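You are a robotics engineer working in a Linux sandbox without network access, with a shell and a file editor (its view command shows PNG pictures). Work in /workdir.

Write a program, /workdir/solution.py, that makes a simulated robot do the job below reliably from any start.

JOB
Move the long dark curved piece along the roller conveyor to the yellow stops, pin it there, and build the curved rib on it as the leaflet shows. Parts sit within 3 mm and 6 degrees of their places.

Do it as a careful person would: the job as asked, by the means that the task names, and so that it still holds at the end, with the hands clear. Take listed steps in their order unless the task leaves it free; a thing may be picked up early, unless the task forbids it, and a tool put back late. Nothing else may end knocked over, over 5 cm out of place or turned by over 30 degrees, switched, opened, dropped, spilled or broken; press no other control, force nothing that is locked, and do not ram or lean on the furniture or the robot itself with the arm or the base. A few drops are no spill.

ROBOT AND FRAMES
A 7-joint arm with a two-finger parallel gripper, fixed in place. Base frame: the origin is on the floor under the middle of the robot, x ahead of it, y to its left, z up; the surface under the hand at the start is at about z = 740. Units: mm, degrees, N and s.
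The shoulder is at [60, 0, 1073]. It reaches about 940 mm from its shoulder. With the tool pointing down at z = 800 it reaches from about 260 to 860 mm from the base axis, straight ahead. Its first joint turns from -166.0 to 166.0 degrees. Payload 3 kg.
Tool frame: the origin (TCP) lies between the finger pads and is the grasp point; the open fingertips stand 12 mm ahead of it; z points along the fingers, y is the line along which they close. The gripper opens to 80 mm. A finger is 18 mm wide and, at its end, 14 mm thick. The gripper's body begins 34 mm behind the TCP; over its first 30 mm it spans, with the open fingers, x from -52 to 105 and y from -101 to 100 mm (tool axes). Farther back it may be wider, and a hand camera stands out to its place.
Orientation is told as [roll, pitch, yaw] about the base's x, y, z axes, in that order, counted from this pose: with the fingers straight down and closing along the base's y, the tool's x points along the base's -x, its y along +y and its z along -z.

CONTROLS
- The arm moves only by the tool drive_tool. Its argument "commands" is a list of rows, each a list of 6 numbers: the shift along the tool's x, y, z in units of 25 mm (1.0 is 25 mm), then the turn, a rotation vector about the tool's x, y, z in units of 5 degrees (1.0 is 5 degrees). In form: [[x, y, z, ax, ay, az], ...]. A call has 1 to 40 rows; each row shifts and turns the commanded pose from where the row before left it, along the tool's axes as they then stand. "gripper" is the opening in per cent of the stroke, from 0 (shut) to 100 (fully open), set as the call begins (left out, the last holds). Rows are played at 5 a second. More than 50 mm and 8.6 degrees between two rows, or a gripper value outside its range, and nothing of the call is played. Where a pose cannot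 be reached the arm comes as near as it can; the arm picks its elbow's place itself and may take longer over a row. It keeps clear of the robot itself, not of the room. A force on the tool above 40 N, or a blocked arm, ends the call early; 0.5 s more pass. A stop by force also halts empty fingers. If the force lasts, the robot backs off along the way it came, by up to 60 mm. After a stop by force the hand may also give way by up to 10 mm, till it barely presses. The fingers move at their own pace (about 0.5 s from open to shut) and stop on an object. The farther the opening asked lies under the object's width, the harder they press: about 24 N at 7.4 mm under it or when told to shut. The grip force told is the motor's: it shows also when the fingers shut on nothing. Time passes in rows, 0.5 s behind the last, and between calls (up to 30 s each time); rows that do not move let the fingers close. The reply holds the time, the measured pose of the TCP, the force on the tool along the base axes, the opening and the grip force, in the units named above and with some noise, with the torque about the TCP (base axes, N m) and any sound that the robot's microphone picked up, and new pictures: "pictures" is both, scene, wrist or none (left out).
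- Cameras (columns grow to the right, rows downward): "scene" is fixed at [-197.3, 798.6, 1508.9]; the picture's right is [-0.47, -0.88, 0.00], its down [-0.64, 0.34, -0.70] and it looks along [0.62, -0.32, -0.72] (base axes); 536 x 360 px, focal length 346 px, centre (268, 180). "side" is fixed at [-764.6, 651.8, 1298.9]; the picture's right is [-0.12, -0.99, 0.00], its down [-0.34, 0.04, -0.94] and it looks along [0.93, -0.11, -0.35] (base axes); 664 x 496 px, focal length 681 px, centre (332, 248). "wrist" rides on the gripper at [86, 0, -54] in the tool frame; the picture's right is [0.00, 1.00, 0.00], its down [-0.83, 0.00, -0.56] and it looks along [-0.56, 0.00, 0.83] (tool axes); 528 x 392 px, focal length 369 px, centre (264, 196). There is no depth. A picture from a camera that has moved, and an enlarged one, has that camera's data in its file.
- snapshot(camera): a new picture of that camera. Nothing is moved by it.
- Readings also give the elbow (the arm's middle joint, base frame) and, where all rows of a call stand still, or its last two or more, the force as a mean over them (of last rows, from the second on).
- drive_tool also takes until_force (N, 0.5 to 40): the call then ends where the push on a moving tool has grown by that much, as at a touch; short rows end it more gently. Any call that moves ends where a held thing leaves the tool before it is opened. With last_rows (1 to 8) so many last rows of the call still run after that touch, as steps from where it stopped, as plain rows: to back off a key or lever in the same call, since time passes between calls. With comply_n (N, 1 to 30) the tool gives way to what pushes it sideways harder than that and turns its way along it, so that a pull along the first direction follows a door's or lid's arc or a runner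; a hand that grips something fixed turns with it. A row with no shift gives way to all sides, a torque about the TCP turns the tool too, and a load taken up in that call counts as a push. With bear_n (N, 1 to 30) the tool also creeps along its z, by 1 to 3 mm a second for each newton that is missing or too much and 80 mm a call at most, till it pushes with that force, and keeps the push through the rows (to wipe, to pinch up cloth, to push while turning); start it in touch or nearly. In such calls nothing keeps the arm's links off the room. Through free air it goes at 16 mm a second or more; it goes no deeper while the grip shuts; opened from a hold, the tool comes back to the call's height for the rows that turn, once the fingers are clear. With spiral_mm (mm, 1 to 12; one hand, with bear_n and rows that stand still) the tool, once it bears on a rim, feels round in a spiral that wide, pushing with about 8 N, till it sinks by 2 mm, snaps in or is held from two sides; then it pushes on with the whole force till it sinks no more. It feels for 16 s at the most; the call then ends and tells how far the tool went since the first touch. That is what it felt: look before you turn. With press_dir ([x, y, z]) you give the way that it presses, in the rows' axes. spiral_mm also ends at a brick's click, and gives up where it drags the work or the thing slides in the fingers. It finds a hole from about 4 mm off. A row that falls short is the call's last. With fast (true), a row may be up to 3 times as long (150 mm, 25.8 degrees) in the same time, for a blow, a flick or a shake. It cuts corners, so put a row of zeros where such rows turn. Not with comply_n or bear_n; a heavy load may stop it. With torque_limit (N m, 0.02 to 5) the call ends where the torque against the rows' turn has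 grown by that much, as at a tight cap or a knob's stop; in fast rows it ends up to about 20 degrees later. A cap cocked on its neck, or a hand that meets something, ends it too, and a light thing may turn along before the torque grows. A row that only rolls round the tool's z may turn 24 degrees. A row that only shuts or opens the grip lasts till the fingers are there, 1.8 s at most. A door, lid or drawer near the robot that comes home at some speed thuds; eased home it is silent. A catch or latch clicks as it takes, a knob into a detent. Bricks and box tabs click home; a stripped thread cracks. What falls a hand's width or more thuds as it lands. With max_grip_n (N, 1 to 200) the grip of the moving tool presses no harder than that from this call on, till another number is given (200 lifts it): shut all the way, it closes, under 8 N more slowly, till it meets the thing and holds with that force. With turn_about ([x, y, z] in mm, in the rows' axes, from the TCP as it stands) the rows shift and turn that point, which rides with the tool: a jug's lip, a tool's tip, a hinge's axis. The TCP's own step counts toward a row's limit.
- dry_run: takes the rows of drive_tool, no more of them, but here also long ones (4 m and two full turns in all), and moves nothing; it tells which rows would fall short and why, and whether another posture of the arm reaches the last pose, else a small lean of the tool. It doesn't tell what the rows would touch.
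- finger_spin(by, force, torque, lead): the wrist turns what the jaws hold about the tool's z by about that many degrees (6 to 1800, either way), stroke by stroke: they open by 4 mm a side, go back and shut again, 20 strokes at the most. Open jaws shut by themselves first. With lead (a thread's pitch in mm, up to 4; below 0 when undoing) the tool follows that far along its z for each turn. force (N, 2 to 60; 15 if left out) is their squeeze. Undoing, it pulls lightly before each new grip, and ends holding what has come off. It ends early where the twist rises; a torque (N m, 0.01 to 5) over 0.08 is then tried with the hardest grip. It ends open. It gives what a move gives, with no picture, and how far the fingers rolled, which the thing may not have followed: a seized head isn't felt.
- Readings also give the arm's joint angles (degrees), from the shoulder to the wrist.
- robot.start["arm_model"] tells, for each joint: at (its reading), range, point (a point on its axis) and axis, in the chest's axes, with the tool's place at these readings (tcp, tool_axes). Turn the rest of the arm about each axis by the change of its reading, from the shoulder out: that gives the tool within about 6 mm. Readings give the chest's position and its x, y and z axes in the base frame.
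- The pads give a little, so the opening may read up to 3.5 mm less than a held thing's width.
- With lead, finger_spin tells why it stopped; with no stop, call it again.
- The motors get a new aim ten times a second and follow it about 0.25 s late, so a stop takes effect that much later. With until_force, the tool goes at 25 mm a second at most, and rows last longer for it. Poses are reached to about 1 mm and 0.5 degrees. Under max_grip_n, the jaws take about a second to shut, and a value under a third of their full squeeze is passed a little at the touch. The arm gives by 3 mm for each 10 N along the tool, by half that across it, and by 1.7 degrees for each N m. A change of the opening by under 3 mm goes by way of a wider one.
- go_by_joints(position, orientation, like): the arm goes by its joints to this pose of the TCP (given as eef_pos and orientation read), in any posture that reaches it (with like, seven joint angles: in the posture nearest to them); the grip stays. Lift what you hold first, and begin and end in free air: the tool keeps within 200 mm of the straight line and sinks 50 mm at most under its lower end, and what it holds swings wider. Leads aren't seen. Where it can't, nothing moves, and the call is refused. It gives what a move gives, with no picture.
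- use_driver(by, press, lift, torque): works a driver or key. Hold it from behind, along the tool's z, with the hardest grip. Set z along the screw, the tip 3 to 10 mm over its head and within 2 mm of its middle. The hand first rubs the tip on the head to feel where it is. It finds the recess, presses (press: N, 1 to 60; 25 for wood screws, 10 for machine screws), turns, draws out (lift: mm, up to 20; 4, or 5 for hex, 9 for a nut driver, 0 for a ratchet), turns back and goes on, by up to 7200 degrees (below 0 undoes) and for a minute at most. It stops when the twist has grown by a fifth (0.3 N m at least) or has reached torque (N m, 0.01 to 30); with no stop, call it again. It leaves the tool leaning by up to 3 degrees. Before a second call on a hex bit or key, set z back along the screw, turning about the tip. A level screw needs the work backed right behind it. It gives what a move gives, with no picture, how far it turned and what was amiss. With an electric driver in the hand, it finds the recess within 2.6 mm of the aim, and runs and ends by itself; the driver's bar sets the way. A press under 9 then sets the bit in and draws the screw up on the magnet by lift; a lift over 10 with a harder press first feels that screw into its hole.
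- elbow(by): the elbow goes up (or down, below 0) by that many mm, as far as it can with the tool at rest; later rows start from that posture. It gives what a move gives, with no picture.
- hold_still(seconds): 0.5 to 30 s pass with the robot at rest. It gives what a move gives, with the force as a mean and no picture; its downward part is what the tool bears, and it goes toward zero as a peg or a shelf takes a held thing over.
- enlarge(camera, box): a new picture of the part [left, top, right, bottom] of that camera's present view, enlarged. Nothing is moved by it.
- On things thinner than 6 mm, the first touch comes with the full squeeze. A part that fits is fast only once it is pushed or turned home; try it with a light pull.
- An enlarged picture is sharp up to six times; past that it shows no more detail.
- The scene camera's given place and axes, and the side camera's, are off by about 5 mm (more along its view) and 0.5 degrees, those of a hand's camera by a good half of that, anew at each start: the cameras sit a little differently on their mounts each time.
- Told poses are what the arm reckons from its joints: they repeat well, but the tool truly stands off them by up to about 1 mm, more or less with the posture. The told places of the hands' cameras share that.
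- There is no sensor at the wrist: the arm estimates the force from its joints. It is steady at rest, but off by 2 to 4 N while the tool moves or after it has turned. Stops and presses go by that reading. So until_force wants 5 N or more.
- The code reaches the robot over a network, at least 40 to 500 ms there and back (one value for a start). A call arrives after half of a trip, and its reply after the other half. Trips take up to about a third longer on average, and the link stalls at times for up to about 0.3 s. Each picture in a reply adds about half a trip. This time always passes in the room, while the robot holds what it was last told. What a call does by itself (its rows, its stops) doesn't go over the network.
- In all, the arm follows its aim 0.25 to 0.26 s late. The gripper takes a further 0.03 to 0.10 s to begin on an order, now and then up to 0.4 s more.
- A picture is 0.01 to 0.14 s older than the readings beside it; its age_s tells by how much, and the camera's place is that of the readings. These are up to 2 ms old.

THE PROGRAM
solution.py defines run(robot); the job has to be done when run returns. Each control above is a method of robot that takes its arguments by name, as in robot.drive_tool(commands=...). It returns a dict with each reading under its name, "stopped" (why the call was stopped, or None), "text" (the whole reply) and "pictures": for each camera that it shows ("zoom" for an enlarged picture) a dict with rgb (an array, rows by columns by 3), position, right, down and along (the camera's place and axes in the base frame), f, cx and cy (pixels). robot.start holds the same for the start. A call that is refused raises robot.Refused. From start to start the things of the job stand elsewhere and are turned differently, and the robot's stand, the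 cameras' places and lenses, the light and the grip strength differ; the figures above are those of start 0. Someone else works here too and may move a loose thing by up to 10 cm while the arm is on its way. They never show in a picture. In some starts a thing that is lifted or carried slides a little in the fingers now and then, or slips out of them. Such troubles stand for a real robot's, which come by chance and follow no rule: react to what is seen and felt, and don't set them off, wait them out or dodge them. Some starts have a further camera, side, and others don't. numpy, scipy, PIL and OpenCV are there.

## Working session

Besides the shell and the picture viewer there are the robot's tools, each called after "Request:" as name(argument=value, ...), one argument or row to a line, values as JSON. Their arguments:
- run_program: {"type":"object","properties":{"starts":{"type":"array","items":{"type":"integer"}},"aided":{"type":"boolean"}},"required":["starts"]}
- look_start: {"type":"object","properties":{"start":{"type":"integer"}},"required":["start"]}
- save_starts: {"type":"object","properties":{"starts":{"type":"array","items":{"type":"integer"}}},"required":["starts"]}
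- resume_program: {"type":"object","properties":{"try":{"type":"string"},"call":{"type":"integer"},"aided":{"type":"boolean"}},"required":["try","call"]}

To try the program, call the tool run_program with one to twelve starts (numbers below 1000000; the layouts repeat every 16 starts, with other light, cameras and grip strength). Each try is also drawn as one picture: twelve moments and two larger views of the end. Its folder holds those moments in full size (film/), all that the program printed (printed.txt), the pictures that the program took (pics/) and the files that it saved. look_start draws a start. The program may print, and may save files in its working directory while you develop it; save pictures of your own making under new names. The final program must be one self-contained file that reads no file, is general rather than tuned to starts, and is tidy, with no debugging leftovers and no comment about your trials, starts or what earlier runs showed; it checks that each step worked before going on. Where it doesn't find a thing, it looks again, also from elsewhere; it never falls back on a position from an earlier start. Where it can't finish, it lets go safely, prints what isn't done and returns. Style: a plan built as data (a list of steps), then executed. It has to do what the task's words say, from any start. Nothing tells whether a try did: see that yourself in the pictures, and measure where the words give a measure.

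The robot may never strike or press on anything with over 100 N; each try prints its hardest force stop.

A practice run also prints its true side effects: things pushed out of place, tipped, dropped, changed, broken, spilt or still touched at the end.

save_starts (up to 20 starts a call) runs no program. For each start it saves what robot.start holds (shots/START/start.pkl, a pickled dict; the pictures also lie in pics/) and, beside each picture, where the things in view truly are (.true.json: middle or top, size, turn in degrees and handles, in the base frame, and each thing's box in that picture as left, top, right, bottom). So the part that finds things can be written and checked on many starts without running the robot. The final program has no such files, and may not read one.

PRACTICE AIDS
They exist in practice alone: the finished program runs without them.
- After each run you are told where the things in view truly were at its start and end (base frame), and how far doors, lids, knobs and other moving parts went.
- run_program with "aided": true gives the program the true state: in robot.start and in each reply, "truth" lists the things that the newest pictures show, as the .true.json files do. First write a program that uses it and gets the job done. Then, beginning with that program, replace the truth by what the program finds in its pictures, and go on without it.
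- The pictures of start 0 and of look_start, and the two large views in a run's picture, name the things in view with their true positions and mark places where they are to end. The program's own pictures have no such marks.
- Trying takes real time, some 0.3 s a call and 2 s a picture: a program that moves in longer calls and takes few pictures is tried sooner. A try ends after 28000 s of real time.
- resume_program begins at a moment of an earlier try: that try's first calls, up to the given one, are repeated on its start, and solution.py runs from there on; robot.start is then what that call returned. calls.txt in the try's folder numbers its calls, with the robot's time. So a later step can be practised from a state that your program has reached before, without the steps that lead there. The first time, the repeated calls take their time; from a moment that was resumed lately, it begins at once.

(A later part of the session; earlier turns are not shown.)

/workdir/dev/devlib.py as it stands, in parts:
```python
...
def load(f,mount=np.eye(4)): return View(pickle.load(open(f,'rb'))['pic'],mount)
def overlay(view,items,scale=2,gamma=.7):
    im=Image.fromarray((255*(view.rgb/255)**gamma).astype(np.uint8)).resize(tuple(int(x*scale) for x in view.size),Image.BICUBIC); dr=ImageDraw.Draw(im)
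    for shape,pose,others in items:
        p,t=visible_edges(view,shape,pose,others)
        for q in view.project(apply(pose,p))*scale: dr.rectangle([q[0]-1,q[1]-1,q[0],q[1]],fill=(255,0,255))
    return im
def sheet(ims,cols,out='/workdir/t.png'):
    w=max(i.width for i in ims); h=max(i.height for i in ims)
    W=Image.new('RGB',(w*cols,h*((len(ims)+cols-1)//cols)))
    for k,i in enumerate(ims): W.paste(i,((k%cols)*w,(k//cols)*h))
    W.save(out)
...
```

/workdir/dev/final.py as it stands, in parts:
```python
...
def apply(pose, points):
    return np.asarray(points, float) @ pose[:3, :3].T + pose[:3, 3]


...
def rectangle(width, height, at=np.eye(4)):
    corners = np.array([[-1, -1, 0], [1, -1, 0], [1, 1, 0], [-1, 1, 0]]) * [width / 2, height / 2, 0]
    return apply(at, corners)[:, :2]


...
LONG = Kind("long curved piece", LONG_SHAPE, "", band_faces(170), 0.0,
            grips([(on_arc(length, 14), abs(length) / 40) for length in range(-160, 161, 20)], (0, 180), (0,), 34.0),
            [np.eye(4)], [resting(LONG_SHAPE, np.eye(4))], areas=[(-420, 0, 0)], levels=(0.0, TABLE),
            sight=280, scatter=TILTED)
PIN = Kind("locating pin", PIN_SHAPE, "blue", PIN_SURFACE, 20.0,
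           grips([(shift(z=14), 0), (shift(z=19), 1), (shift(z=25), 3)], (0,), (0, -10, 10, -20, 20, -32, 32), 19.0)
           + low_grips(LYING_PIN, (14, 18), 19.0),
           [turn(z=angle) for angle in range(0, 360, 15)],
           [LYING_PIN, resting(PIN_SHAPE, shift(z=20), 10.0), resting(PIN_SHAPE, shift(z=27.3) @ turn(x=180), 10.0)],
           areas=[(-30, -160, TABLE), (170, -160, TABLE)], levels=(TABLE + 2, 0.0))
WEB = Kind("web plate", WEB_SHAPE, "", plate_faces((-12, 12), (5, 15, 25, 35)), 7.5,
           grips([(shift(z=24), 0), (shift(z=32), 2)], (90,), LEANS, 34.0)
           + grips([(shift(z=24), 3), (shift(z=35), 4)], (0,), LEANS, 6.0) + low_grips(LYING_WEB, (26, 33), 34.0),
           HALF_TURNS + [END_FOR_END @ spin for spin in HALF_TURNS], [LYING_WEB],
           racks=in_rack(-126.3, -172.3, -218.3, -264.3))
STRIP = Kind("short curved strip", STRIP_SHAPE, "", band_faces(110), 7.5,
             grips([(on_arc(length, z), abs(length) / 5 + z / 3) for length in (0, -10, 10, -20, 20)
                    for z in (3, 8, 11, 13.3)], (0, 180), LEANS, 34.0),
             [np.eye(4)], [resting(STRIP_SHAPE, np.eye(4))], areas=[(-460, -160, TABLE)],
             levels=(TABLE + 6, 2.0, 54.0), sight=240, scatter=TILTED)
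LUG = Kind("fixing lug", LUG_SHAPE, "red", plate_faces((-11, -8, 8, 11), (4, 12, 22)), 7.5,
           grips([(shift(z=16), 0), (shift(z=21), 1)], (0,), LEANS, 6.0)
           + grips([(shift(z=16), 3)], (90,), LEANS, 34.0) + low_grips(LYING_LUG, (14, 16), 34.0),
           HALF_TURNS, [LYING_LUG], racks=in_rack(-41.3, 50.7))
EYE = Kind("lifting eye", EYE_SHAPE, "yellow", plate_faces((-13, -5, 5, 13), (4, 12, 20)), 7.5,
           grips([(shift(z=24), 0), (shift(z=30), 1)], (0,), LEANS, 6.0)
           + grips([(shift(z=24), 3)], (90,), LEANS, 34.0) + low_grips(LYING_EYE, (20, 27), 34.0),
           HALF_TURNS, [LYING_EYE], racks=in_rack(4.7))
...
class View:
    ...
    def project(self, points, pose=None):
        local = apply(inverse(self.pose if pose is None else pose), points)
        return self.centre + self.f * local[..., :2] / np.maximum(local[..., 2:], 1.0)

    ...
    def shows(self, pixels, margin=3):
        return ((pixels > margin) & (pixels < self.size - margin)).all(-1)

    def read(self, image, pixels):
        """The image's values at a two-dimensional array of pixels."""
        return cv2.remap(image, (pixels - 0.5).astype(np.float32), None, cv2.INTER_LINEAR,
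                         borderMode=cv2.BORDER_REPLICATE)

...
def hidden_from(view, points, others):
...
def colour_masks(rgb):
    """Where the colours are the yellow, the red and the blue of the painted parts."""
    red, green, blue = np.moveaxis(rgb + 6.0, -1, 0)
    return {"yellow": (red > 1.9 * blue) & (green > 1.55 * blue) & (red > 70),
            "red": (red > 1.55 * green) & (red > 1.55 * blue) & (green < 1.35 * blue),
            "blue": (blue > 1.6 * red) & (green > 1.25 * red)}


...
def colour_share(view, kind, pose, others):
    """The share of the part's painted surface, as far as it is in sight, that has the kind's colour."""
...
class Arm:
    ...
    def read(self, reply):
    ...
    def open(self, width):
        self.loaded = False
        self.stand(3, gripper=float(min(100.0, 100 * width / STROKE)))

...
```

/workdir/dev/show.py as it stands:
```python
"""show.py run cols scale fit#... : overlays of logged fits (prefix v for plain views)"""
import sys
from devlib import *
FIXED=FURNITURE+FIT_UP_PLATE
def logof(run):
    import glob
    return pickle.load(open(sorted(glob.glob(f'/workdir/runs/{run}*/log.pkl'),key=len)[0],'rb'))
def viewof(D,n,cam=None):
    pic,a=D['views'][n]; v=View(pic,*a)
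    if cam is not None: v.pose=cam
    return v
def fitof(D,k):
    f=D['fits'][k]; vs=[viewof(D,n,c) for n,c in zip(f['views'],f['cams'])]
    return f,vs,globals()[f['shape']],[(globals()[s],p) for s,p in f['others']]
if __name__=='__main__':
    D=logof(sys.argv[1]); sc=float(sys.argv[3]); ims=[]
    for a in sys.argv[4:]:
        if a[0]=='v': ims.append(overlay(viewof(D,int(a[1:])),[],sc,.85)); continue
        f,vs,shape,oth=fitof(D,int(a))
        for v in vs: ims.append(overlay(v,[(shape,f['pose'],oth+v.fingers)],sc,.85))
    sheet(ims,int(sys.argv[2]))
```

```bash
cd /workdir/dev; cat > ev.sh <<'E'
#!/bin/bash
# ev.sh run_start [from] : events only
grep -h "^==\|!!\|EXAM\|GRASP\|FORCED\|SKIP\|SLIPPED\|clearing\|dry_run\|Traceback\|Error" /workdir/runs/$1/printed.txt | sed -n "/${2:-==}/,/${3:-XXXX}/p" | sed -e 's/  */ /g' -e 's/\. / /g' -e 's/\.\]/]/g' -e 's/\(\.[0-9]\)[0-9]/\1/g' | uniq -c | sed 's/^ *1 //' | cut -c1-190
E
chmod +x ev.sh; ./ev.sh 026_start4; ./ev.sh 026_start9
```

```text
== find the fixture (call 0, cpu 0)
== find the parts (call 21, cpu 1)
 EXAM#0 short curved strip guess [-510 -159 -38] -> [-509 -161 -36 0 -0 11] tilt 0 sup 0.9 views 1 true err 0.5 tilt 0
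 EXAM#1 locating pin guess [229 -68 -26] -> [228 -68 -28 -1 1 45] tilt 1 sup 0.8 views 1 true err 1.4 tilt 0
 EXAM#2 locating pin guess [ 170 -128 -27] -> [ 171 -127 -28 -1 1 45] tilt 2 sup 0.8 views 1 true err 1.1 tilt 0
 EXAM#3 long curved piece guess [-430 15 0] -> [-430 15 1 -0 -0 -0] tilt 0 sup 0.9 views 1 true err 1.0 tilt 0
== long piece onto the plate (call 51, cpu 20)
 GRASP long curved piece at [-430.0 15.2 0 -0 -0 -0.1] grip [ 99.1 -11.0 14 0 -0 167.2] w 34.0 cost 2.5 play 14.0 feel False
== long piece to the stops (call 66, cpu 20)
 GRASP long curved piece at [-44.0 1.7 0.2 -0 -0 0.0] grip [ 0 0 14 0 -0 180] w 34.0 cost 0.0 play 14.0 feel False
== pin 1 (call 81, cpu 20)
 GRASP locating pin at [228.3 -68.0 -28 -0 -0 44.9] grip [ 0 0 14 0 -0 60] w 19.0 cost 0.0 play 14.0 feel False
== pin 2 (call 97, cpu 22)
 GRASP locating pin at [ 170.8 -127.4 -28 -0 -0 44.8] grip [ 0 0 19 0 -0 45] w 19.0 cost 1.0 play 14.0 feel False
== web 1 (call 112, cpu 24)
 GRASP web plate at [-264.3 -159.5 -37.3 -0 -0 90 ] grip [ 0 0 24 0 -0 90] w 34.0 cost 0.0 play 14.0 feel False
 FORCED DROP web plate [-229.9 -143.1 71.6]
 c98 t233 [-229.9 -143.2 71.4] SLIPPED 
!! trouble: the part has slipped out of the hand
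== web 1 (call 127, cpu 24)
 EXAM#4 web plate guess [-204 -96 -56] -> [-218 -71 -41 95 -1 -1] tilt 95 sup 0.9 views 3 true err 0.7 tilt 85
 GRASP web plate at [-218.3 -159.5 -37.3 -0 -0 90 ] grip [ 0 0 24 0 -0 90] w 34.0 cost 0.0 play 14.0 feel False
== web 2 (call 167, cpu 33)
 GRASP web plate at [-172.3 -159.5 -37.3 -0 -0 90 ] grip [ 0 0 24 0 -0 90] w 34.0 cost 0.0 play 14.0 feel False
== web 3 (call 183, cpu 35)
 GRASP web plate at [-126.3 -159.5 -37.3 -0 -0 90 ] grip [ 0 0 24 0 -0 90] w 34.0 cost 0.0 play 14.0 feel False
== web 4 (call 200, cpu 37)
 GRASP web plate at [-217.7 -70.3 -42 90 -1.0 -1.0] grip [ 0 9.5 11.2 -68.6 70.2 70.2] w 34.4 cost 10.0 play 14.0 feel True
 EXAM#5 web plate guess [-210 -207 -43] -> [-211 -208 -45 90 2 1] tilt 90 sup 0.9 views 1 true err 1.3 tilt 90
 dry_run: short
 GRASP web plate at [-211.2 -208.2 -45 90 1.1 1.1] grip [ 0 13.0 27.5 -35.9 35.9 84.6] w 34.0 cost 4.6 play 14.0 feel True
== check the pins and webs (call 246, cpu 42)
== short strip (call 258, cpu 43)
 GRASP short curved strip at [-508.8 -160.5 -36 -0 -0 10.9] grip [ 0 0 13.3 0 -0 180 ] w 34.0 cost 4.4 play 14.0 feel False
== lug 1 (call 274, cpu 44)
 GRASP fixing lug at [ 50.7 -159.5 -37.3 -0 -0 90 ] grip [ 0 0 21 0 -0 0] w 6.0 cost 1.0 play 14.0 feel False
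 FORCED DROP fixing lug [ 65.3 15.3 117.0]
 c237 t560 [ 65.3 15.2 117.0] SLIPPED 
!! trouble: the part has slipped out of the hand
== lug 1 (call 286, cpu 44)
 EXAM#6 fixing lug guess [ -41 -159 -37] -> [ -41 -159 -37 0 0 90] tilt 0 sup 0.8 views 3 true err 1.2 tilt 0
 EXAM#7 fixing lug guess [-48 -0 -2] -> [-48 1 -2 3 2 42] tilt 4 sup 0.0 views 3 true err 131.9 tilt 0
 EXAM#8 fixing lug guess [20 -0 -2] -> [19 1 0 4 1 43] tilt 4 sup 0.0 views 3 true err 79.5 tilt 0
 EXAM#9 fixing lug guess [-128 -4 6] -> [-130 -5 8 -2 -0 44] tilt 2 sup 0.0 views 3 true err 185.0 tilt 0
 EXAM#10 fixing lug guess [112 -4 6] -> [111 -2 4 2 -0 49] tilt 2 sup 0.0 views 3 true err 75.9 tilt 0
 EXAM#11 fixing lug guess [65 16 59] -> [ 66 16 64 -0 -0 -13] tilt 0 sup 0.9 views 3 true err 1.3 tilt 0
 GRASP fixing lug at [ 65.7 15.8 63.8 -0.3 -0.2 -12.9] grip [ 0 0 16 0 -0 180] w 6.0 cost 0.0 play 14.0 feel False
!! trouble: the fixing lug is not where it should be
== lug 1 (call 367, cpu 107)
 EXAM#12 fixing lug guess [66 16 64] -> [ 66 16 63 -0 -0 -13] tilt 0 sup 0.9 views 1 true err 0.9 tilt 0
 GRASP fixing lug at [ 65.8 16.0 63.4 -0.2 -0.0 -12.7] grip [ 0 0 16 0 -0 180] w 6.0 cost 0.0 play 14.0 feel False
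== lug 2 (call 398, cpu 111)
 GRASP fixing lug at [ -41.3 -158.9 -36.8 0.2 0.3 90.2 ] grip [ 0 0 21 0 -0 0] w 6.0 cost 1.0 play 14.0 feel False
!! trouble: the fixing lug is not where it should be
== lug 2 (call 403, cpu 111)
 EXAM#13 fixing lug guess [ -41 -159 -37] -> [ -41 -159 -37 -0 1 90] tilt 1 sup 0.8 views 3 true err 0.9 tilt 0
 GRASP fixing lug at [ -41.1 -159.1 -37.1 -0.1 0.5 90.0] grip [ 0 0 21 0 -0 0] w 6.0 cost 1.0 play 14.0 feel False
 FORCED DROP fixing lug [-55.3 -45.7 94.7]
 c358 t878 [-55.6 -45.9 95.5] SLIPPED 
!! trouble: the part has slipped out of the hand
== lug 2 (call 437, cpu 115)
 EXAM#14 fixing lug guess [ 32 -92 -50] -> [ 38 -93 -43 -81 21 -17] tilt 83 sup 0.9 views 3 true err 0.6 tilt 82
 GRASP fixing lug at [ 37.9 -92.9 -43.2 -80.5 20.6 -17.2] grip [ -0.7 -11.9 11.4 50.6 -78.7 91.9] w 39.3 cost 11.2 play 14.0 feel True
!! trouble: the fingers did not close on the fixing lug
== lug 2 (call 471, cpu 122)
 EXAM#15 fixing lug guess [ 0 -92 -50] -> [ 11 -91 -43 33 102 118] tilt 83 sup 0.9 views 3 true err 1.0 tilt 82
 GRASP fixing lug at [ 10.6 -90.9 -43.4 33.0 101.7 118.5 ] grip [ -2.8 11.8 9.4 -90.1 -41.3 -27.8] w 40.4 cost 13.1 play 14.0 feel True
 EXAM#16 fixing lug guess [ 272 -213 -46] -> [ 271 -211 -45 90 -2 -2] tilt 90 sup 0.9 views 1 true err 0.2 tilt 90
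 GRASP fixing lug at [ 270.5 -211.3 -45 89.9 -2.0 -2.0] grip [ 0 12.7 17.0 -31.3 31.3 85.9] w 34.0 cost 4.0 play 14.0 feel True
!! trouble: the arm did not arrive (blocked or out of reach)
SKIP lug 2
== lifting eye (call 541, cpu 129)
 GRASP lifting eye at [ 4.7 -159.5 -37.3 -0 -0 90 ] grip [ 0 0 24 0 -0 0] w 6.0 cost 0.0 play 14.0 feel False
 FORCED DROP lifting eye [ 3.4 -104.6 54.7]
 c457 t1104 [ 3.3 -104.7 54.7] SLIPPED 
!! trouble: the part has slipped out of the hand
== lifting eye (call 553, cpu 130)
 EXAM#17 lifting eye guess [ 256 -228 -57] -> [ 258 -229 -57 -3 -2 44] tilt 4 sup 0.0 views 3 true err 227.1 tilt 77
 EXAM#18 lifting eye guess [ 64 -128 -57] -> [ 55 -97 -43 76 4 3] tilt 76 sup 0.9 views 3 true err 0.9 tilt 77
 GRASP lifting eye at [ 55.2 -97.3 -43.1 76.3 4.4 3.2] grip [ 0 13.0 21.5 -35.9 35.9 84.6] w 34.0 cost 4.6 play 14.0 feel True
!! trouble: the lifting eye is not where it should be
== lifting eye (call 604, cpu 139)
 EXAM#19 lifting eye guess [ 1 27 56] -> [ 0 28 56 0 -0 -0] tilt 0 sup 0.9 views 1 true err 0.5 tilt 0
== check the rib (call 620, cpu 140)
== find the fixture (call 0, cpu 0)
== find the parts (call 21, cpu 1)
 EXAM#0 short curved strip guess [-475 -122 -37] -> [-474 -123 -36 0 -0 6] tilt 0 sup 0.8 views 1 true err 0.7 tilt 0
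 EXAM#1 locating pin guess [-148 -68 -26] -> [-147 -69 -25 -1 1 46] tilt 2 sup 0.9 views 1 true err 2.0 tilt 0
 EXAM#2 locating pin guess [ 185 -238 -27] -> [ 185 -238 -29 1 -0 44] tilt 1 sup 0.9 views 1 true err 1.3 tilt 0
 EXAM#3 long curved piece guess [-430 15 0] -> [-430 15 1 -0 -0 -0] tilt 0 sup 0.9 views 1 true err 0.6 tilt 0
== long piece onto the plate (call 51, cpu 20)
 GRASP long curved piece at [-430.1 14.9 0 -0 -0 -0.1 ] grip [ 99.1 -11.0 14 0 -0 167.2] w 34.0 cost 2.5 play 14.0 feel False
== long piece to the stops (call 66, cpu 20)
 GRASP long curved piece at [-44.7 0.7 0.3 -0 -0 0.0] grip [ -59.8 -3.9 14 -0 -0 -172.3] w 34.0 cost 1.5 play 14.0 feel False
== pin 1 (call 82, cpu 20)
 GRASP locating pin at [ 185.4 -238.0 -28 -0 -0 44.4] grip [ 0 0 19 5.2 -19.5 29.6] w 19.0 cost 3.0 play 14.0 feel False
 FORCED DROP locating pin [157.0 -48.0 73.3]
 c70 t169 [157.6 -48.0 73.7] SLIPPED 
!! trouble: the part has slipped out of the hand
== pin 1 (call 95, cpu 23)
 EXAM#4 locating pin guess [156 -44 10] -> [158 -46 18 -1 1 45] tilt 2 sup 0.9 views 1 true err 2.9 tilt 0
 GRASP locating pin at [157.6 -46.1 20 -0 -0 45.3] grip [ 0 0 19 7.8 -18.9 44.5] w 19.0 cost 3.0 play 14.0 feel False
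== pin 2 (call 127, cpu 28)
 GRASP locating pin at [-147.1 -69.1 -25 -0 -0 45.4] grip [ 0 0 25 -3.9 9.4 44.8] w 19.0 cost 4.0 play 7.0 feel False
 FORCED DROP locating pin [-146.8 -62.8 74.8]
 c110 t249 [-146.8 -62.8 74.8] SLIPPED 
!! trouble: the part has slipped out of the hand
== pin 2 (call 139, cpu 28)
 EXAM#5 locating pin guess [-176 -224 -38] -> [-174 -226 -38 90 3 2] tilt 90 sup 0.8 views 3 true err 0.7 tilt 90
 GRASP locating pin at [-174.4 -226.1 -38.5 89.9 2.8 2.8] grip [ 0 6.3 17.0 -31.3 31.3 85.9] w 19.0 cost 4.0 play 14.0 feel True
== web 1 (call 179, cpu 36)
 GRASP web plate at [-126.3 -159.5 -37.3 0 0 90 ] grip [ 0 0 24 0 -18 0] w 6.0 cost 4.8 play 14.0 feel False
 FORCED DROP web plate [-29.2 -84.5 55.9]
 c157 t358 [-29.3 -84.7 56.6] SLIPPED 
!! trouble: the part has slipped out of the hand
== web 1 (call 202, cpu 38)
 EXAM#6 web plate guess [ -24 -100 -56] -> [ 20 -93 -43 -67 -67 59] tilt 89 sup 0.9 views 3 true err 0.8 tilt 91
 GRASP web plate at [-172.3 -159.5 -37.3 0 0 90 ] grip [ 0 0 24 0 -18 0] w 6.0 cost 4.8 play 14.0 feel False
== web 2 (call 249, cpu 48)
 GRASP web plate at [-218.3 -159.5 -37.3 0 0 90 ] grip [ 0 0 24 0 -12 0] w 6.0 cost 4.2 play 14.0 feel False
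== web 3 (call 269, cpu 50)
 GRASP web plate at [-264.3 -159.5 -37.3 0 0 90 ] grip [ 0 0 24 0 -6 0] w 6.0 cost 3.6 play 14.0 feel False
 FORCED DROP web plate [-229.3 -128.8 37.0]
 c217 t488 [-229.3 -128.9 37.0] SLIPPED 
!! trouble: the part has slipped out of the hand
== web 3 (call 282, cpu 51)
 EXAM#7 web plate guess [-228 -116 -56] -> [-231 -117 0 119 125 -10] tilt 171 sup 0.8 views 3 true err 1.2 tilt 10
 GRASP web plate at [-230.5 -117.1 0.4 119.2 125.1 -9.7] grip [ 0 -0 16 179.7 -0 -9.4] w 6.0 cost 3.6 play 14.0 feel False
== web 4 (call 321, cpu 59)
 GRASP web plate at [ 19.6 -92.6 -43.4 -67.0 -66.5 59.3] grip [ 9.6 -9.4 20.9 89.0 -0.3 10.9] w 54.1 cost 9.2 play 14.0 feel True
 EXAM#8 web plate guess [ 90 -248 -45] -> [ 89 -248 -45 -90 -0 0] tilt 90 sup 0.9 views 1 true err 0.4 tilt 90
 GRASP web plate at [ 88.9 -247.9 -45.1 -90.1 -0.1 0.5 ] grip [ 0 -12.7 10.9 104.0 -104.0 37.8] w 34.0 cost 4.0 play 14.0 feel True
== check the pins and webs (call 368, cpu 63)
== short strip (call 379, cpu 63)
 GRASP short curved strip at [-474.4 -123.0 -36 -0 -0 6.2 ] grip [ 0 0 8 -18.8 0 179.0] w 34.0 cost 3.9 play 14.0 feel False
== lug 1 (call 394, cpu 65)
 GRASP fixing lug at [ -41.3 -159.5 -37.3 0 0 90 ] grip [ 0 0 16 14.1 -14.1 89.1] w 34.0 cost 4.8 play 14.0 feel False
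== lug 2 (call 413, cpu 67)
 GRASP fixing lug at [ 50.7 -159.5 -37.3 0 0 90 ] grip [ 0 0 21 0 12 0] w 6.0 cost 2.2 play 14.0 feel False
 FORCED DROP fixing lug [ 50.9 -159.5 13.0]
 c338 t749 [ 50.9 -159.4 13.0] SLIPPED 
!! trouble: the part has slipped out of the hand
== lug 2 (call 427, cpu 67)
 EXAM#9 fixing lug guess [ 48 -92 -50] -> [ 49 -73 -24 90 87 -56] tilt 117 sup 0.9 views 3 true err 0.4 tilt 117
 GRASP fixing lug at [ 49.3 -72.9 -23.7 90.4 87.3 -55.7] grip [ -6.9 0.0 13.8 164.8 -2.2 -68.4] w 7.1 cost 6.6 play 14.0 feel False
 EXAM#10 fixing lug guess [-64 4 6] -> [-64 6 6 2 3 48] tilt 3 sup 0.0 views 3 true err 139.1 tilt 0
 EXAM#11 fixing lug guess [ 160 -208 -50] -> [ 177 -207 -45 90 -9 -9] tilt 90 sup 0.9 views 3 true err 0.6 tilt 90
 GRASP fixing lug at [ 177.4 -206.9 -45 89.6 -8.9 -8.9] grip [ -0.2 9.5 13.5 -70.9 66.6 66.6] w 34.7 cost 8.5 play 14.0 feel True
 EXAM#12 fixing lug guess [ 150 -214 -46] -> [ 150 -214 -45 90 -1 -2] tilt 90 sup 0.9 views 1 true err 0.8 tilt 90
 GRASP fixing lug at [ 150.1 -214.1 -45.2 89.9 -1.0 -2.1] grip [ -0 9.7 13.5 -68.7 70.3 71.3] w 34.4 cost 8.3 play 14.0 feel True
!! trouble: the fixing lug cannot be gripped as it lies
== lug 2 (call 533, cpu 85)
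 EXAM#13 fixing lug guess [ 151 -214 -45] -> [ 151 -215 -45 90 0 -1] tilt 90 sup 0.9 views 1 true err 0.8 tilt 90
 GRASP fixing lug at [ 150.5 -214.6 -45.1 89.7 0.3 -0.5] grip [ -0.0 9.6 13.6 -69.4 68.9 69.9] w 34.1 cost 8.3 play 14.0 feel True
 EXAM#14 fixing lug guess [ 151 -213 -45] -> [ 150 -215 -45 90 1 -0] tilt 90 sup 0.9 views 1 true err 1.0 tilt 90
 GRASP fixing lug at [ 150.0 -214.7 -45.1 89.9 0.7 -0.2 ] grip [ -0.1 9.5 13.5 -69.8 68.7 69.4] w 34.1 cost 8.2 play 14.0 feel True
 EXAM#15 fixing lug guess [ 151 -214 -46] -> [ 151 -214 -45 90 1 -0] tilt 90 sup 0.9 views 1 true err 0.7 tilt 90
 GRASP fixing lug at [ 150.6 -213.9 -45.4 90.1 0.5 -0.0] grip [ -0.0 9.9 13.5 -69.8 68.9 69.2] w 34.1 cost 8.3 play 14.0 feel True
!! trouble: the fixing lug cannot be gripped as it lies
== lug 2 (call 618, cpu 91)
 EXAM#16 fixing lug guess [ 151 -214 -46] -> [ 150 -214 -45 90 0 -1] tilt 90 sup 0.9 views 1 true err 0.4 tilt 90
 GRASP fixing lug at [ 150.4 -214.0 -45.2 89.8 0.0 -0.6] grip [ -0.0 9.7 13.6 -69.3 69.2 69.9] w 34.1 cost 8.3 play 14.0 feel True
 EXAM#17 fixing lug guess [ 151 -213 -45] -> [ 151 -213 -45 90 0 -0] tilt 90 sup 0.9 views 1 true err 0.6 tilt 90
 GRASP fixing lug at [ 150.6 -213.2 -45.3 89.9 0.3 -0.1] grip [ -0.0 9.7 13.5 -69.5 68.9 69.4] w 34.1 cost 8.1 play 14.0 feel True
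 EXAM#18 fixing lug guess [ 150 -213 -46] -> [ 150 -213 -45 90 1 -0] tilt 90 sup 0.9 views 1 true err 0.6 tilt 90
 GRASP fixing lug at [ 150.1 -212.8 -45.3 89.8 0.5 -0.2] grip [ -0.1 9.7 13.6 -69.6 68.7 69.5] w 34.1 cost 8.2 play 14.0 feel True
!! trouble: the fixing lug cannot be gripped as it lies
SKIP lug 2
== lifting eye (call 704, cpu 97)
 GRASP lifting eye at [ 4.7 -159.5 -37.3 0 0 90 ] grip [ 0 0 24 0 12 0] w 6.0 cost 1.2 play 14.0 feel False
 FORCED DROP lifting eye [ 6.2 -158.9 22.9]
 c603 t1301 [ -0.2 26.2 118.8] SLIPPED stopped in row 18: t
!! trouble: the part has slipped out of the hand
== lifting eye (call 717, cpu 98)
 EXAM#19 lifting eye guess [ 16 -40 -9] -> [-18 -35 3 71 67 67] tilt 90 sup 0.9 views 3 true err 0.6 tilt 90
 GRASP lifting eye at [-18.4 -34.8 3 70.6 67.0 67.0] grip [ 0.0 9.8 22.0 -89.9 2.3 2.3] w 57.9 cost 8.3 play 14.0 feel True
 EXAM#20 lifting eye guess [ 270 -207 -45] -> [ 270 -208 -45 90 0 -0] tilt 90 sup 0.9 views 1 true err 0.6 tilt 90
 GRASP lifting eye at [ 270.2 -208.0 -45.2 89.8 0.0 -0.0] grip [ 0 12.7 23.0 -31.3 31.3 85.9] w 34.0 cost 4.0 play 14.0 feel True
== check the rib (call 784, cpu 107)
```

```bash
cd /workdir/dev; grep -B3 "!! trouble: the .* is not where\|!! trouble: the arm" /workdir/runs/026_start4/printed.txt | sed -e 's/  */ /g' | cut -c1-230; grep -A9 "SURVEY" /workdir/runs/026_start4/printed.txt | grep "LUG.*v\[.*,.*,.*,.*,.*,.*\]" | cut -c1-110
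```

```text
 c295 t750 [ 65.87 15.34 129.66] lean 0.3 yaw 91.1 st 608 w 19.7 f [ 0. -0.7 4.5] 
 c296 t751 [ 65.8 15.27 129.66] lean 0.3 yaw 91.0 st 607 w 19.7 f [ 0.3 -1.1 3.1] 
 fit#181 LUG_SHAPE v[96] sup 0.94 at [ 65.64 15.32 63.79 -0.3 -0.2 -12.09] moved [-0.46 -0.24 -0.03 0. 0. 0.85]
!! trouble: the fixing lug is not where it should be
--
 c327 t813 [ -41.48 -158.52 34.26] lean 0.4 yaw 6.9 st 417 w 19.7 f [ 0. 3.2 -1.9] 
 c328 t814 [ -41.34 -158.52 34.16] lean 0.4 yaw 7.0 st 417 w 19.7 f [ 0.1 3. -2.5] 
 fit#192 LUG_SHAPE v[107] sup 0.96 at [ -41.58 -158.73 -37.09 0.26 0.35 90.76] moved [ 0.04 0.34 -0.29 0. 0. 0.56]
!! trouble: the fixing lug is not where it should be
--
 c440 t1062 [ 269.31 -226.1 -17.34] lean 49.8 yaw 38.1 st 425 w 33.4 f [-0.6 -0.2 -3.1] 
 c441 t1068 [ 13.28 -42.95 91.76] lean 41.6 yaw 153.0 st 435 w 33.4 f [-0.6 -1.1 3.8] out of reach, approached as far as the arm can: row 24 (row 24: joint 2, 7 at its end (1 is at the shoulder); short by 13.0 mm and 7.0 degrees)
 c442 t1069 [ 11.59 -41.54 92.46] lean 41.5 yaw 153.2 st 436 w 33.4 f [-0.1 -2. 2.2] out of reach, approached as far as the arm can: row 1 (row 1: joint 2, 7 at its end (1 is at the shoulder); short by 11.0 mm and 6.0 degrees)
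!! trouble: the arm did not arrive (blocked or out of reach)
--
 c501 t1205 [ 0.4 21.33 124.86] lean 46.0 yaw 189.3 st 483 w 45.6 f [1.2 1.4 1.4] 
 c502 t1206 [ 0.26 21.47 124.86] lean 46.0 yaw 189.3 st 483 w 45.6 f [1.2 1.8 1.4] 
 fit#246 EYE_SHAPE v[161] sup 0.96 at [ 0.24 27.8 55.04 -0.2 0.2 -0.31] moved [ 0.06 0.62 -1.05 -0. 0.28 -0.29]
!! trouble: the lifting eye is not where it should be
   fit#5 LUG_SHAPE v[10, 11, 12, 13, 14, 15] sup 0.87 at [ -40.83 -159.29  -37.22   -0.08   -0.07   89.94] mov
   fit#6 LUG_SHAPE v[10, 11, 12, 13, 14, 15] sup 0.82 at [  51.39 -159.45  -37.29   -0.02    0.01   90.52] mov
   fit#65 LUG_SHAPE v[33, 34, 35, 36, 37, 38] sup 0.83 at [ -40.72 -159.29  -36.84   -0.05   -0.15   89.88] mo
   fit#66 LUG_SHAPE v[33, 34, 35, 36, 37, 38] sup 0.86 at [  51.29 -159.21  -36.69    0.03   -0.08   90.13] mo
   fit#96 LUG_SHAPE v[52, 53, 54, 55, 56, 57] sup 0.85 at [ -40.83 -159.3   -37.03   -0.15   -0.4    89.68] mo
   fit#97 LUG_SHAPE v[52, 53, 54, 55, 56, 57] sup 0.81 at [  51.28 -159.26  -37.18   -0.09   -0.22   90.21] mo
   fit#122 LUG_SHAPE v[69, 70, 71, 72, 73, 74] sup 0.86 at [ -40.81 -159.21  -36.99    0.17   -0.22   89.92] m
   fit#124 LUG_SHAPE v[69, 70, 71, 72, 73, 74] sup 0.87 at [ -40.79 -159.04  -36.92    0.87   -0.99   89.79] m
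   fit#183 LUG_SHAPE v[97, 98, 99, 100, 101, 102] sup 0.85 at [ -40.88 -159.29  -37.18   -0.06    0.03   90.03
   fit#184 LUG_SHAPE v[97, 98, 99, 100, 101, 102] sup 0.91 at [ 65.63  15.95  63.39  -0.36   0.07 -12.56] move
   fit#194 LUG_SHAPE v[108, 109, 110, 111, 112, 113] sup 0.84 at [ -40.91 -159.25  -37.35   -0.27   -0.02   89
   fit#202 LUG_SHAPE v[118, 119, 120, 121, 122, 123] sup 0.34 at [ -39.31 -156.52  -39.88   -0.86   -0.23   89
   fit#203 LUG_SHAPE v[118, 119, 120, 121, 122, 123] sup 0.24 at [  51.26 -159.    -36.91    0.25    0.23   89
   fit#204 LUG_SHAPE v[118, 119, 120, 121, 122, 123] sup 0.26 at [ -40.02 -160.77  -38.77    1.02    0.87   89
   fit#205 LUG_SHAPE v[118, 119, 120, 121, 122, 123] sup 0.20 at [-62.64  23.53  55.13   1.91   0.07   8.02] m
   fit#213 LUG_SHAPE v[128, 129, 130, 131, 132, 133] sup 0.24 at [ 38.65 -93.89 -43.95 -81.19  20.01 -17.14] m
   fit#214 LUG_SHAPE v[128, 129, 130, 131, 132, 133] sup 0.28 at [  51.27 -156.2   -37.26    0.33    0.58   90
   fit#215 LUG_SHAPE v[128, 129, 130, 131, 132, 133] sup 0.27 at [ -40.57 -159.12  -38.81    1.73    1.78   90
   fit#216 LUG_SHAPE v[128, 129, 130, 131, 132, 133] sup 0.18 at [-62.92  23.64  55.18   2.77  -0.58   8.27] m
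   fit#224 LUG_SHAPE v[138, 139, 140, 141, 142, 143] sup 0.93 at [ 270.83 -211.68  -45.4    89.33   -1.4    -3
```

```bash
cd /workdir/dev; python3 - <<'E'
from show import *
D=logof('026_start4'); ims=[]
for k,kind in ((181,LUG),(192,LUG),(246,EYE)):
    f,vs,shape,oth=fitof(D,k); v=vs[0]; m=colour_masks(v.rgb)[kind.colour]
    q=v.project(f['pose'][:3,3])*2
    box=(q[0]-200,q[1]-150,q[0]+200,q[1]+250)
    ims.append(overlay(v,[],2,1).crop(box))
    im=Image.fromarray((v.rgb*(0.3+0.7*m[...,None])).astype(np.uint8)).resize(tuple(v.size*2)); d=ImageDraw.Draw(im)
    for p in v.project(apply(f['pose'],kind.surface))*2: d.rectangle([p[0]-1,p[1]-1,p[0]+1,p[1]+1],fill=(0,255,0))
    ims.append(im.crop(box)); print(colour_share(v,kind,f['pose'],oth), v.read(v.rgb,v.project(apply(f['pose'],[[0,0,30],[10,0,25],[-10,0,25],[14,0,10],[-14,0,10]]))[None]).round())
sheet(ims[::2]+ims[1::2],3)
E
```

```text
0.29411764705882354 [[[109.  60.  57.]
  [121.  70.  68.]
  [101.  55.  53.]
  [108.  57.  53.]
  [116.  64.  62.]]]
0.29411764705882354 [[[105.  57.  54.]
  [100.  53.  50.]
  [107.  58.  55.]
  [109.  60.  57.]
  [ 80.  43.  41.]]]
0.16666666666666666 [[[153. 134.  52.]
  [148. 128.  47.]
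  [124. 103.  31.]
  [121. 105.  58.]
  [126. 109.  62.]]]
```

View /workdir/t.png

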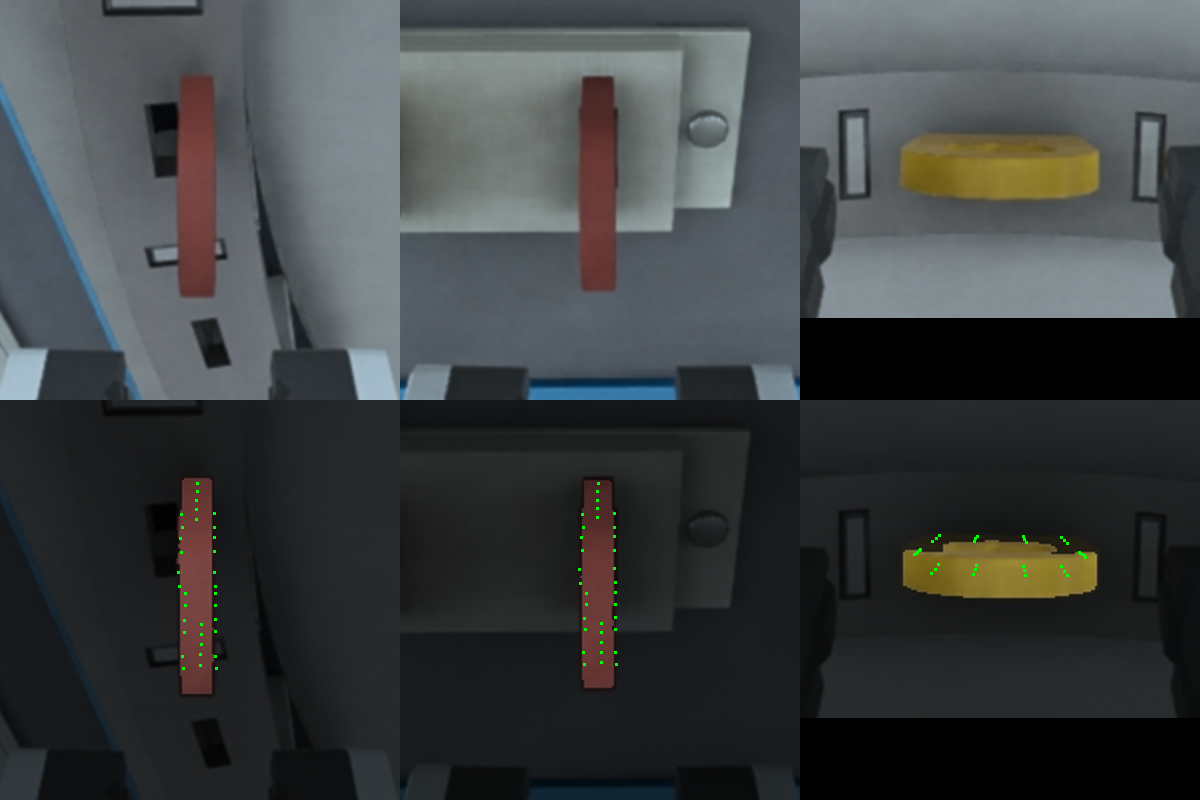

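Request:
save_starts(
  starts=[900,901,902,903,904,905,906,907,908,909,910,911,912,913,914,915,916,917,918,919],
)

```text
shots/900: start.pkl, pics/000_scene.true.json, pics/000_wrist.true.json, pics/000_side.true.json
shots/901: start.pkl, pics/000_scene.true.json, pics/000_wrist.true.json, pics/000_side.true.json
shots/902: start.pkl, pics/000_scene.true.json, pics/000_wrist.true.json, pics/000_side.true.json
shots/903: start.pkl, pics/000_scene.true.json, pics/000_wrist.true.json, pics/000_side.true.json
shots/904: start.pkl, pics/000_scene.true.json, pics/000_wrist.true.json, pics/000_side.true.json
shots/905: start.pkl, pics/000_scene.true.json, pics/000_wrist.true.json, pics/000_side.true.json
shots/906: start.pkl, pics/000_scene.true.json, pics/000_wrist.true.json, pics/000_side.true.json
shots/907: start.pkl, pics/000_scene.true.json, pics/000_wrist.true.json, pics/000_side.true.json
shots/908: start.pkl, pics/000_scene.true.json, pics/000_wrist.true.json, pics/000_side.true.json
shots/909: start.pkl, pics/000_scene.true.json, pics/000_wrist.true.json, pics/000_side.true.json
shots/910: start.pkl, pics/000_scene.true.json, pics/000_wrist.true.json, pics/000_side.true.json
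shots/911: start.pkl, pics/000_scene.true.json, pics/000_wrist.true.json, pics/000_side.true.json
shots/912: start.pkl, pics/000_scene.true.json, pics/000_wrist.true.json, pics/000_side.true.json
shots/913: start.pkl, pics/000_scene.true.json, pics/000_wrist.true.json, pics/000_side.true.json
shots/914: start.pkl, pics/000_scene.true.json, pics/000_wrist.true.json, pics/000_side.true.json
shots/915: start.pkl, pics/000_scene.true.json, pics/000_wrist.true.json, pics/000_side.true.json
shots/916: start.pkl, pics/000_scene.true.json, pics/000_wrist.true.json, pics/000_side.true.json
shots/917: start.pkl, pics/000_scene.true.json, pics/000_wrist.true.json, pics/000_side.true.json
shots/918: start.pkl, pics/000_scene.true.json, pics/000_wrist.true.json, pics/000_side.true.json
shots/919: start.pkl, pics/000_scene.true.json, pics/000_wrist.true.json, pics/000_side.true.json
```

```bash
cd /workdir/dev; python3 - <<'E'
from show import *
import glob,collections
np.set_printoptions(precision=2,suppress=True,linewidth=200)
KS={'LUG_SHAPE':LUG,'EYE_SHAPE':EYE,'PIN_SHAPE':PIN,'WEB_SHAPE':WEB,'STRIP_SHAPE':STRIP,'LONG_SHAPE':LONG}
R=collections.defaultdict(list)
def balance(v):
    px=v.rgb[::4,::4].reshape(-1,3)+6; g=px[px.max(1)<1.35*px.min(1)]; m=np.median(g/g.mean(1,keepdims=True),0); return m
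for r in sorted(glob.glob('/workdir/runs/019_*')+glob.glob('/workdir/runs/02[456]_*')):
    D=pickle.load(open(r+'/log.pkl','rb')); B=[]
    for k,f in enumerate(D['fits']):
        if f['shape'] in KS and f['support']>0.86 and len(f['views'])==1:
            kind=KS[f['shape']]; v=viewof(D,f['views'][0],f['cams'][0]); pts=kind.surface*([.6,.6,1] if kind is PIN else [.8,0,1] if kind in (LUG,EYE,WEB) else 1)
            pts=apply(f['pose'],pts); pts=pts[v.shows(v.project(pts))]
            pts=pts[~hidden_from(v,pts,[(globals()[s],p) for s,p in f['others']])]
            if len(pts)<6: continue
            c=v.read(v.rgb,v.project(pts)[None])[0]+6; b=balance(v); B.append(b)
            m=np.median(c,0); mb=m/b
            R[kind.name].append([m[0]/m[1],m[0]/m[2],m[1]/m[2],mb[0]/mb[1],mb[0]/mb[2],mb[1]/mb[2],m[0]])
    print(r[-11:],np.min(B,0),np.max(B,0))
for k,v in R.items(): print(k,len(v)); print(np.percentile(v,[0,2,50,98,100],axis=0))
E
```

```text
019_start10 [1.04 0.99 0.93] [1.07 1.   0.97]
019_start12 [1.03 0.99 0.93] [1.07 1.   0.98]
019_start13 [1.03 0.99 0.93] [1.07 0.99 0.98]
019_start14 [1.   1.   0.96] [1.04 1.   1.  ]
/019_start5 [1.   0.99 0.96] [1.04 1.01 1.01]
/019_start6 [1.04 0.99 0.93] [1.07 1.   0.97]
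/019_start9 [1.01 0.98 0.96] [1.04 0.99 1.  ]
/024_start2 [0.99 0.99 0.97] [1.03 1.   1.02]
/024_start9 [1.01 0.98 0.96] [1.04 0.99 1.  ]
/025_start0 [1.02 0.99 0.94] [1.06 1.   0.99]
025_start11 [1.02 1.   0.94] [1.05 1.01 0.98]
025_start13 [1.03 0.99 0.95] [1.06 0.99 0.98]
/025_start3 [1.   1.   0.96] [1.04 1.   1.  ]
/025_start7 [0.95 1.01 1.01] [0.98 1.01 1.04]
/025_start8 [1.01 0.99 0.95] [1.05 1.   0.99]
/026_start4 [0.9  1.   1.05] [0.94 1.02 1.1 ]
/026_start9 [1.01 0.98 0.96] [1.04 0.99 1.  ]
long curved piece 135
[[  0.85   0.72   0.84   0.93   0.82   0.87  35.13]
 [  0.86   0.74   0.85   0.94   0.83   0.88  40.09]
 [  1.     0.93   0.93   0.96   0.88   0.92  55.68]
 [  1.03   1.04   1.     0.98   0.93   0.95  75.44]
 [  1.08   1.16   1.07   1.03   1.07   1.05 160.31]]
locating pin 113
[[ 0.24  0.16  0.66  0.26  0.19  0.68 16.91]
 [ 0.27  0.18  0.67  0.27  0.19  0.68 22.53]
 [ 0.35  0.25  0.73  0.34  0.24  0.72 31.93]
 [ 0.54  0.41  0.78  0.53  0.4   0.77 71.17]
 [ 0.56  0.44  0.79  0.54  0.41  0.77 74.68]]
web plate 201
[[  0.91   0.86   0.95   0.98   0.98   0.99  81.99]
 [  0.91   0.87   0.96   0.98   0.99   1.    88.25]
 [  1.04   1.08   1.05   1.     1.01   1.01 125.69]
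 [  1.07   1.15   1.08   1.01   1.06   1.06 175.93]
 [  1.07   1.16   1.09   1.02   1.07   1.06 191.37]]
short curved strip 78
[[  0.93   0.89   0.96   1.01   1.01   1.    90.96]
 [  0.94   0.91   0.96   1.01   1.02   1.   100.84]
 [  1.07   1.11   1.04   1.03   1.06   1.02 137.06]
 [  1.11   1.19   1.08   1.05   1.1    1.05 164.06]
 [  1.11   1.21   1.08   1.05   1.11   1.06 179.18]]
fixing lug 71
[[  1.7    1.77   1.03   1.81   2.     1.06  58.2 ]
 [  1.72   1.79   1.04   1.83   2.03   1.08  73.49]
 [  1.97   2.23   1.13   1.9    2.13   1.12 134.61]
 [  2.06   2.42   1.19   1.96   2.23   1.15 168.94]
 [  2.07   2.44   1.19   1.97   2.28   1.16 170.45]]
lifting eye 35
[[  1.13   2.19   1.89   1.23   2.45   1.94 124.02]
 [  1.14   2.26   1.95   1.23   2.48   1.96 124.83]
 [  1.3    4.87   3.69   1.25   4.59   3.64 171.24]
 [  1.35   5.36   4.05   1.27   4.78   3.83 219.53]
 [  1.35   5.42   4.09   1.28   4.78   3.85 223.74]]
```

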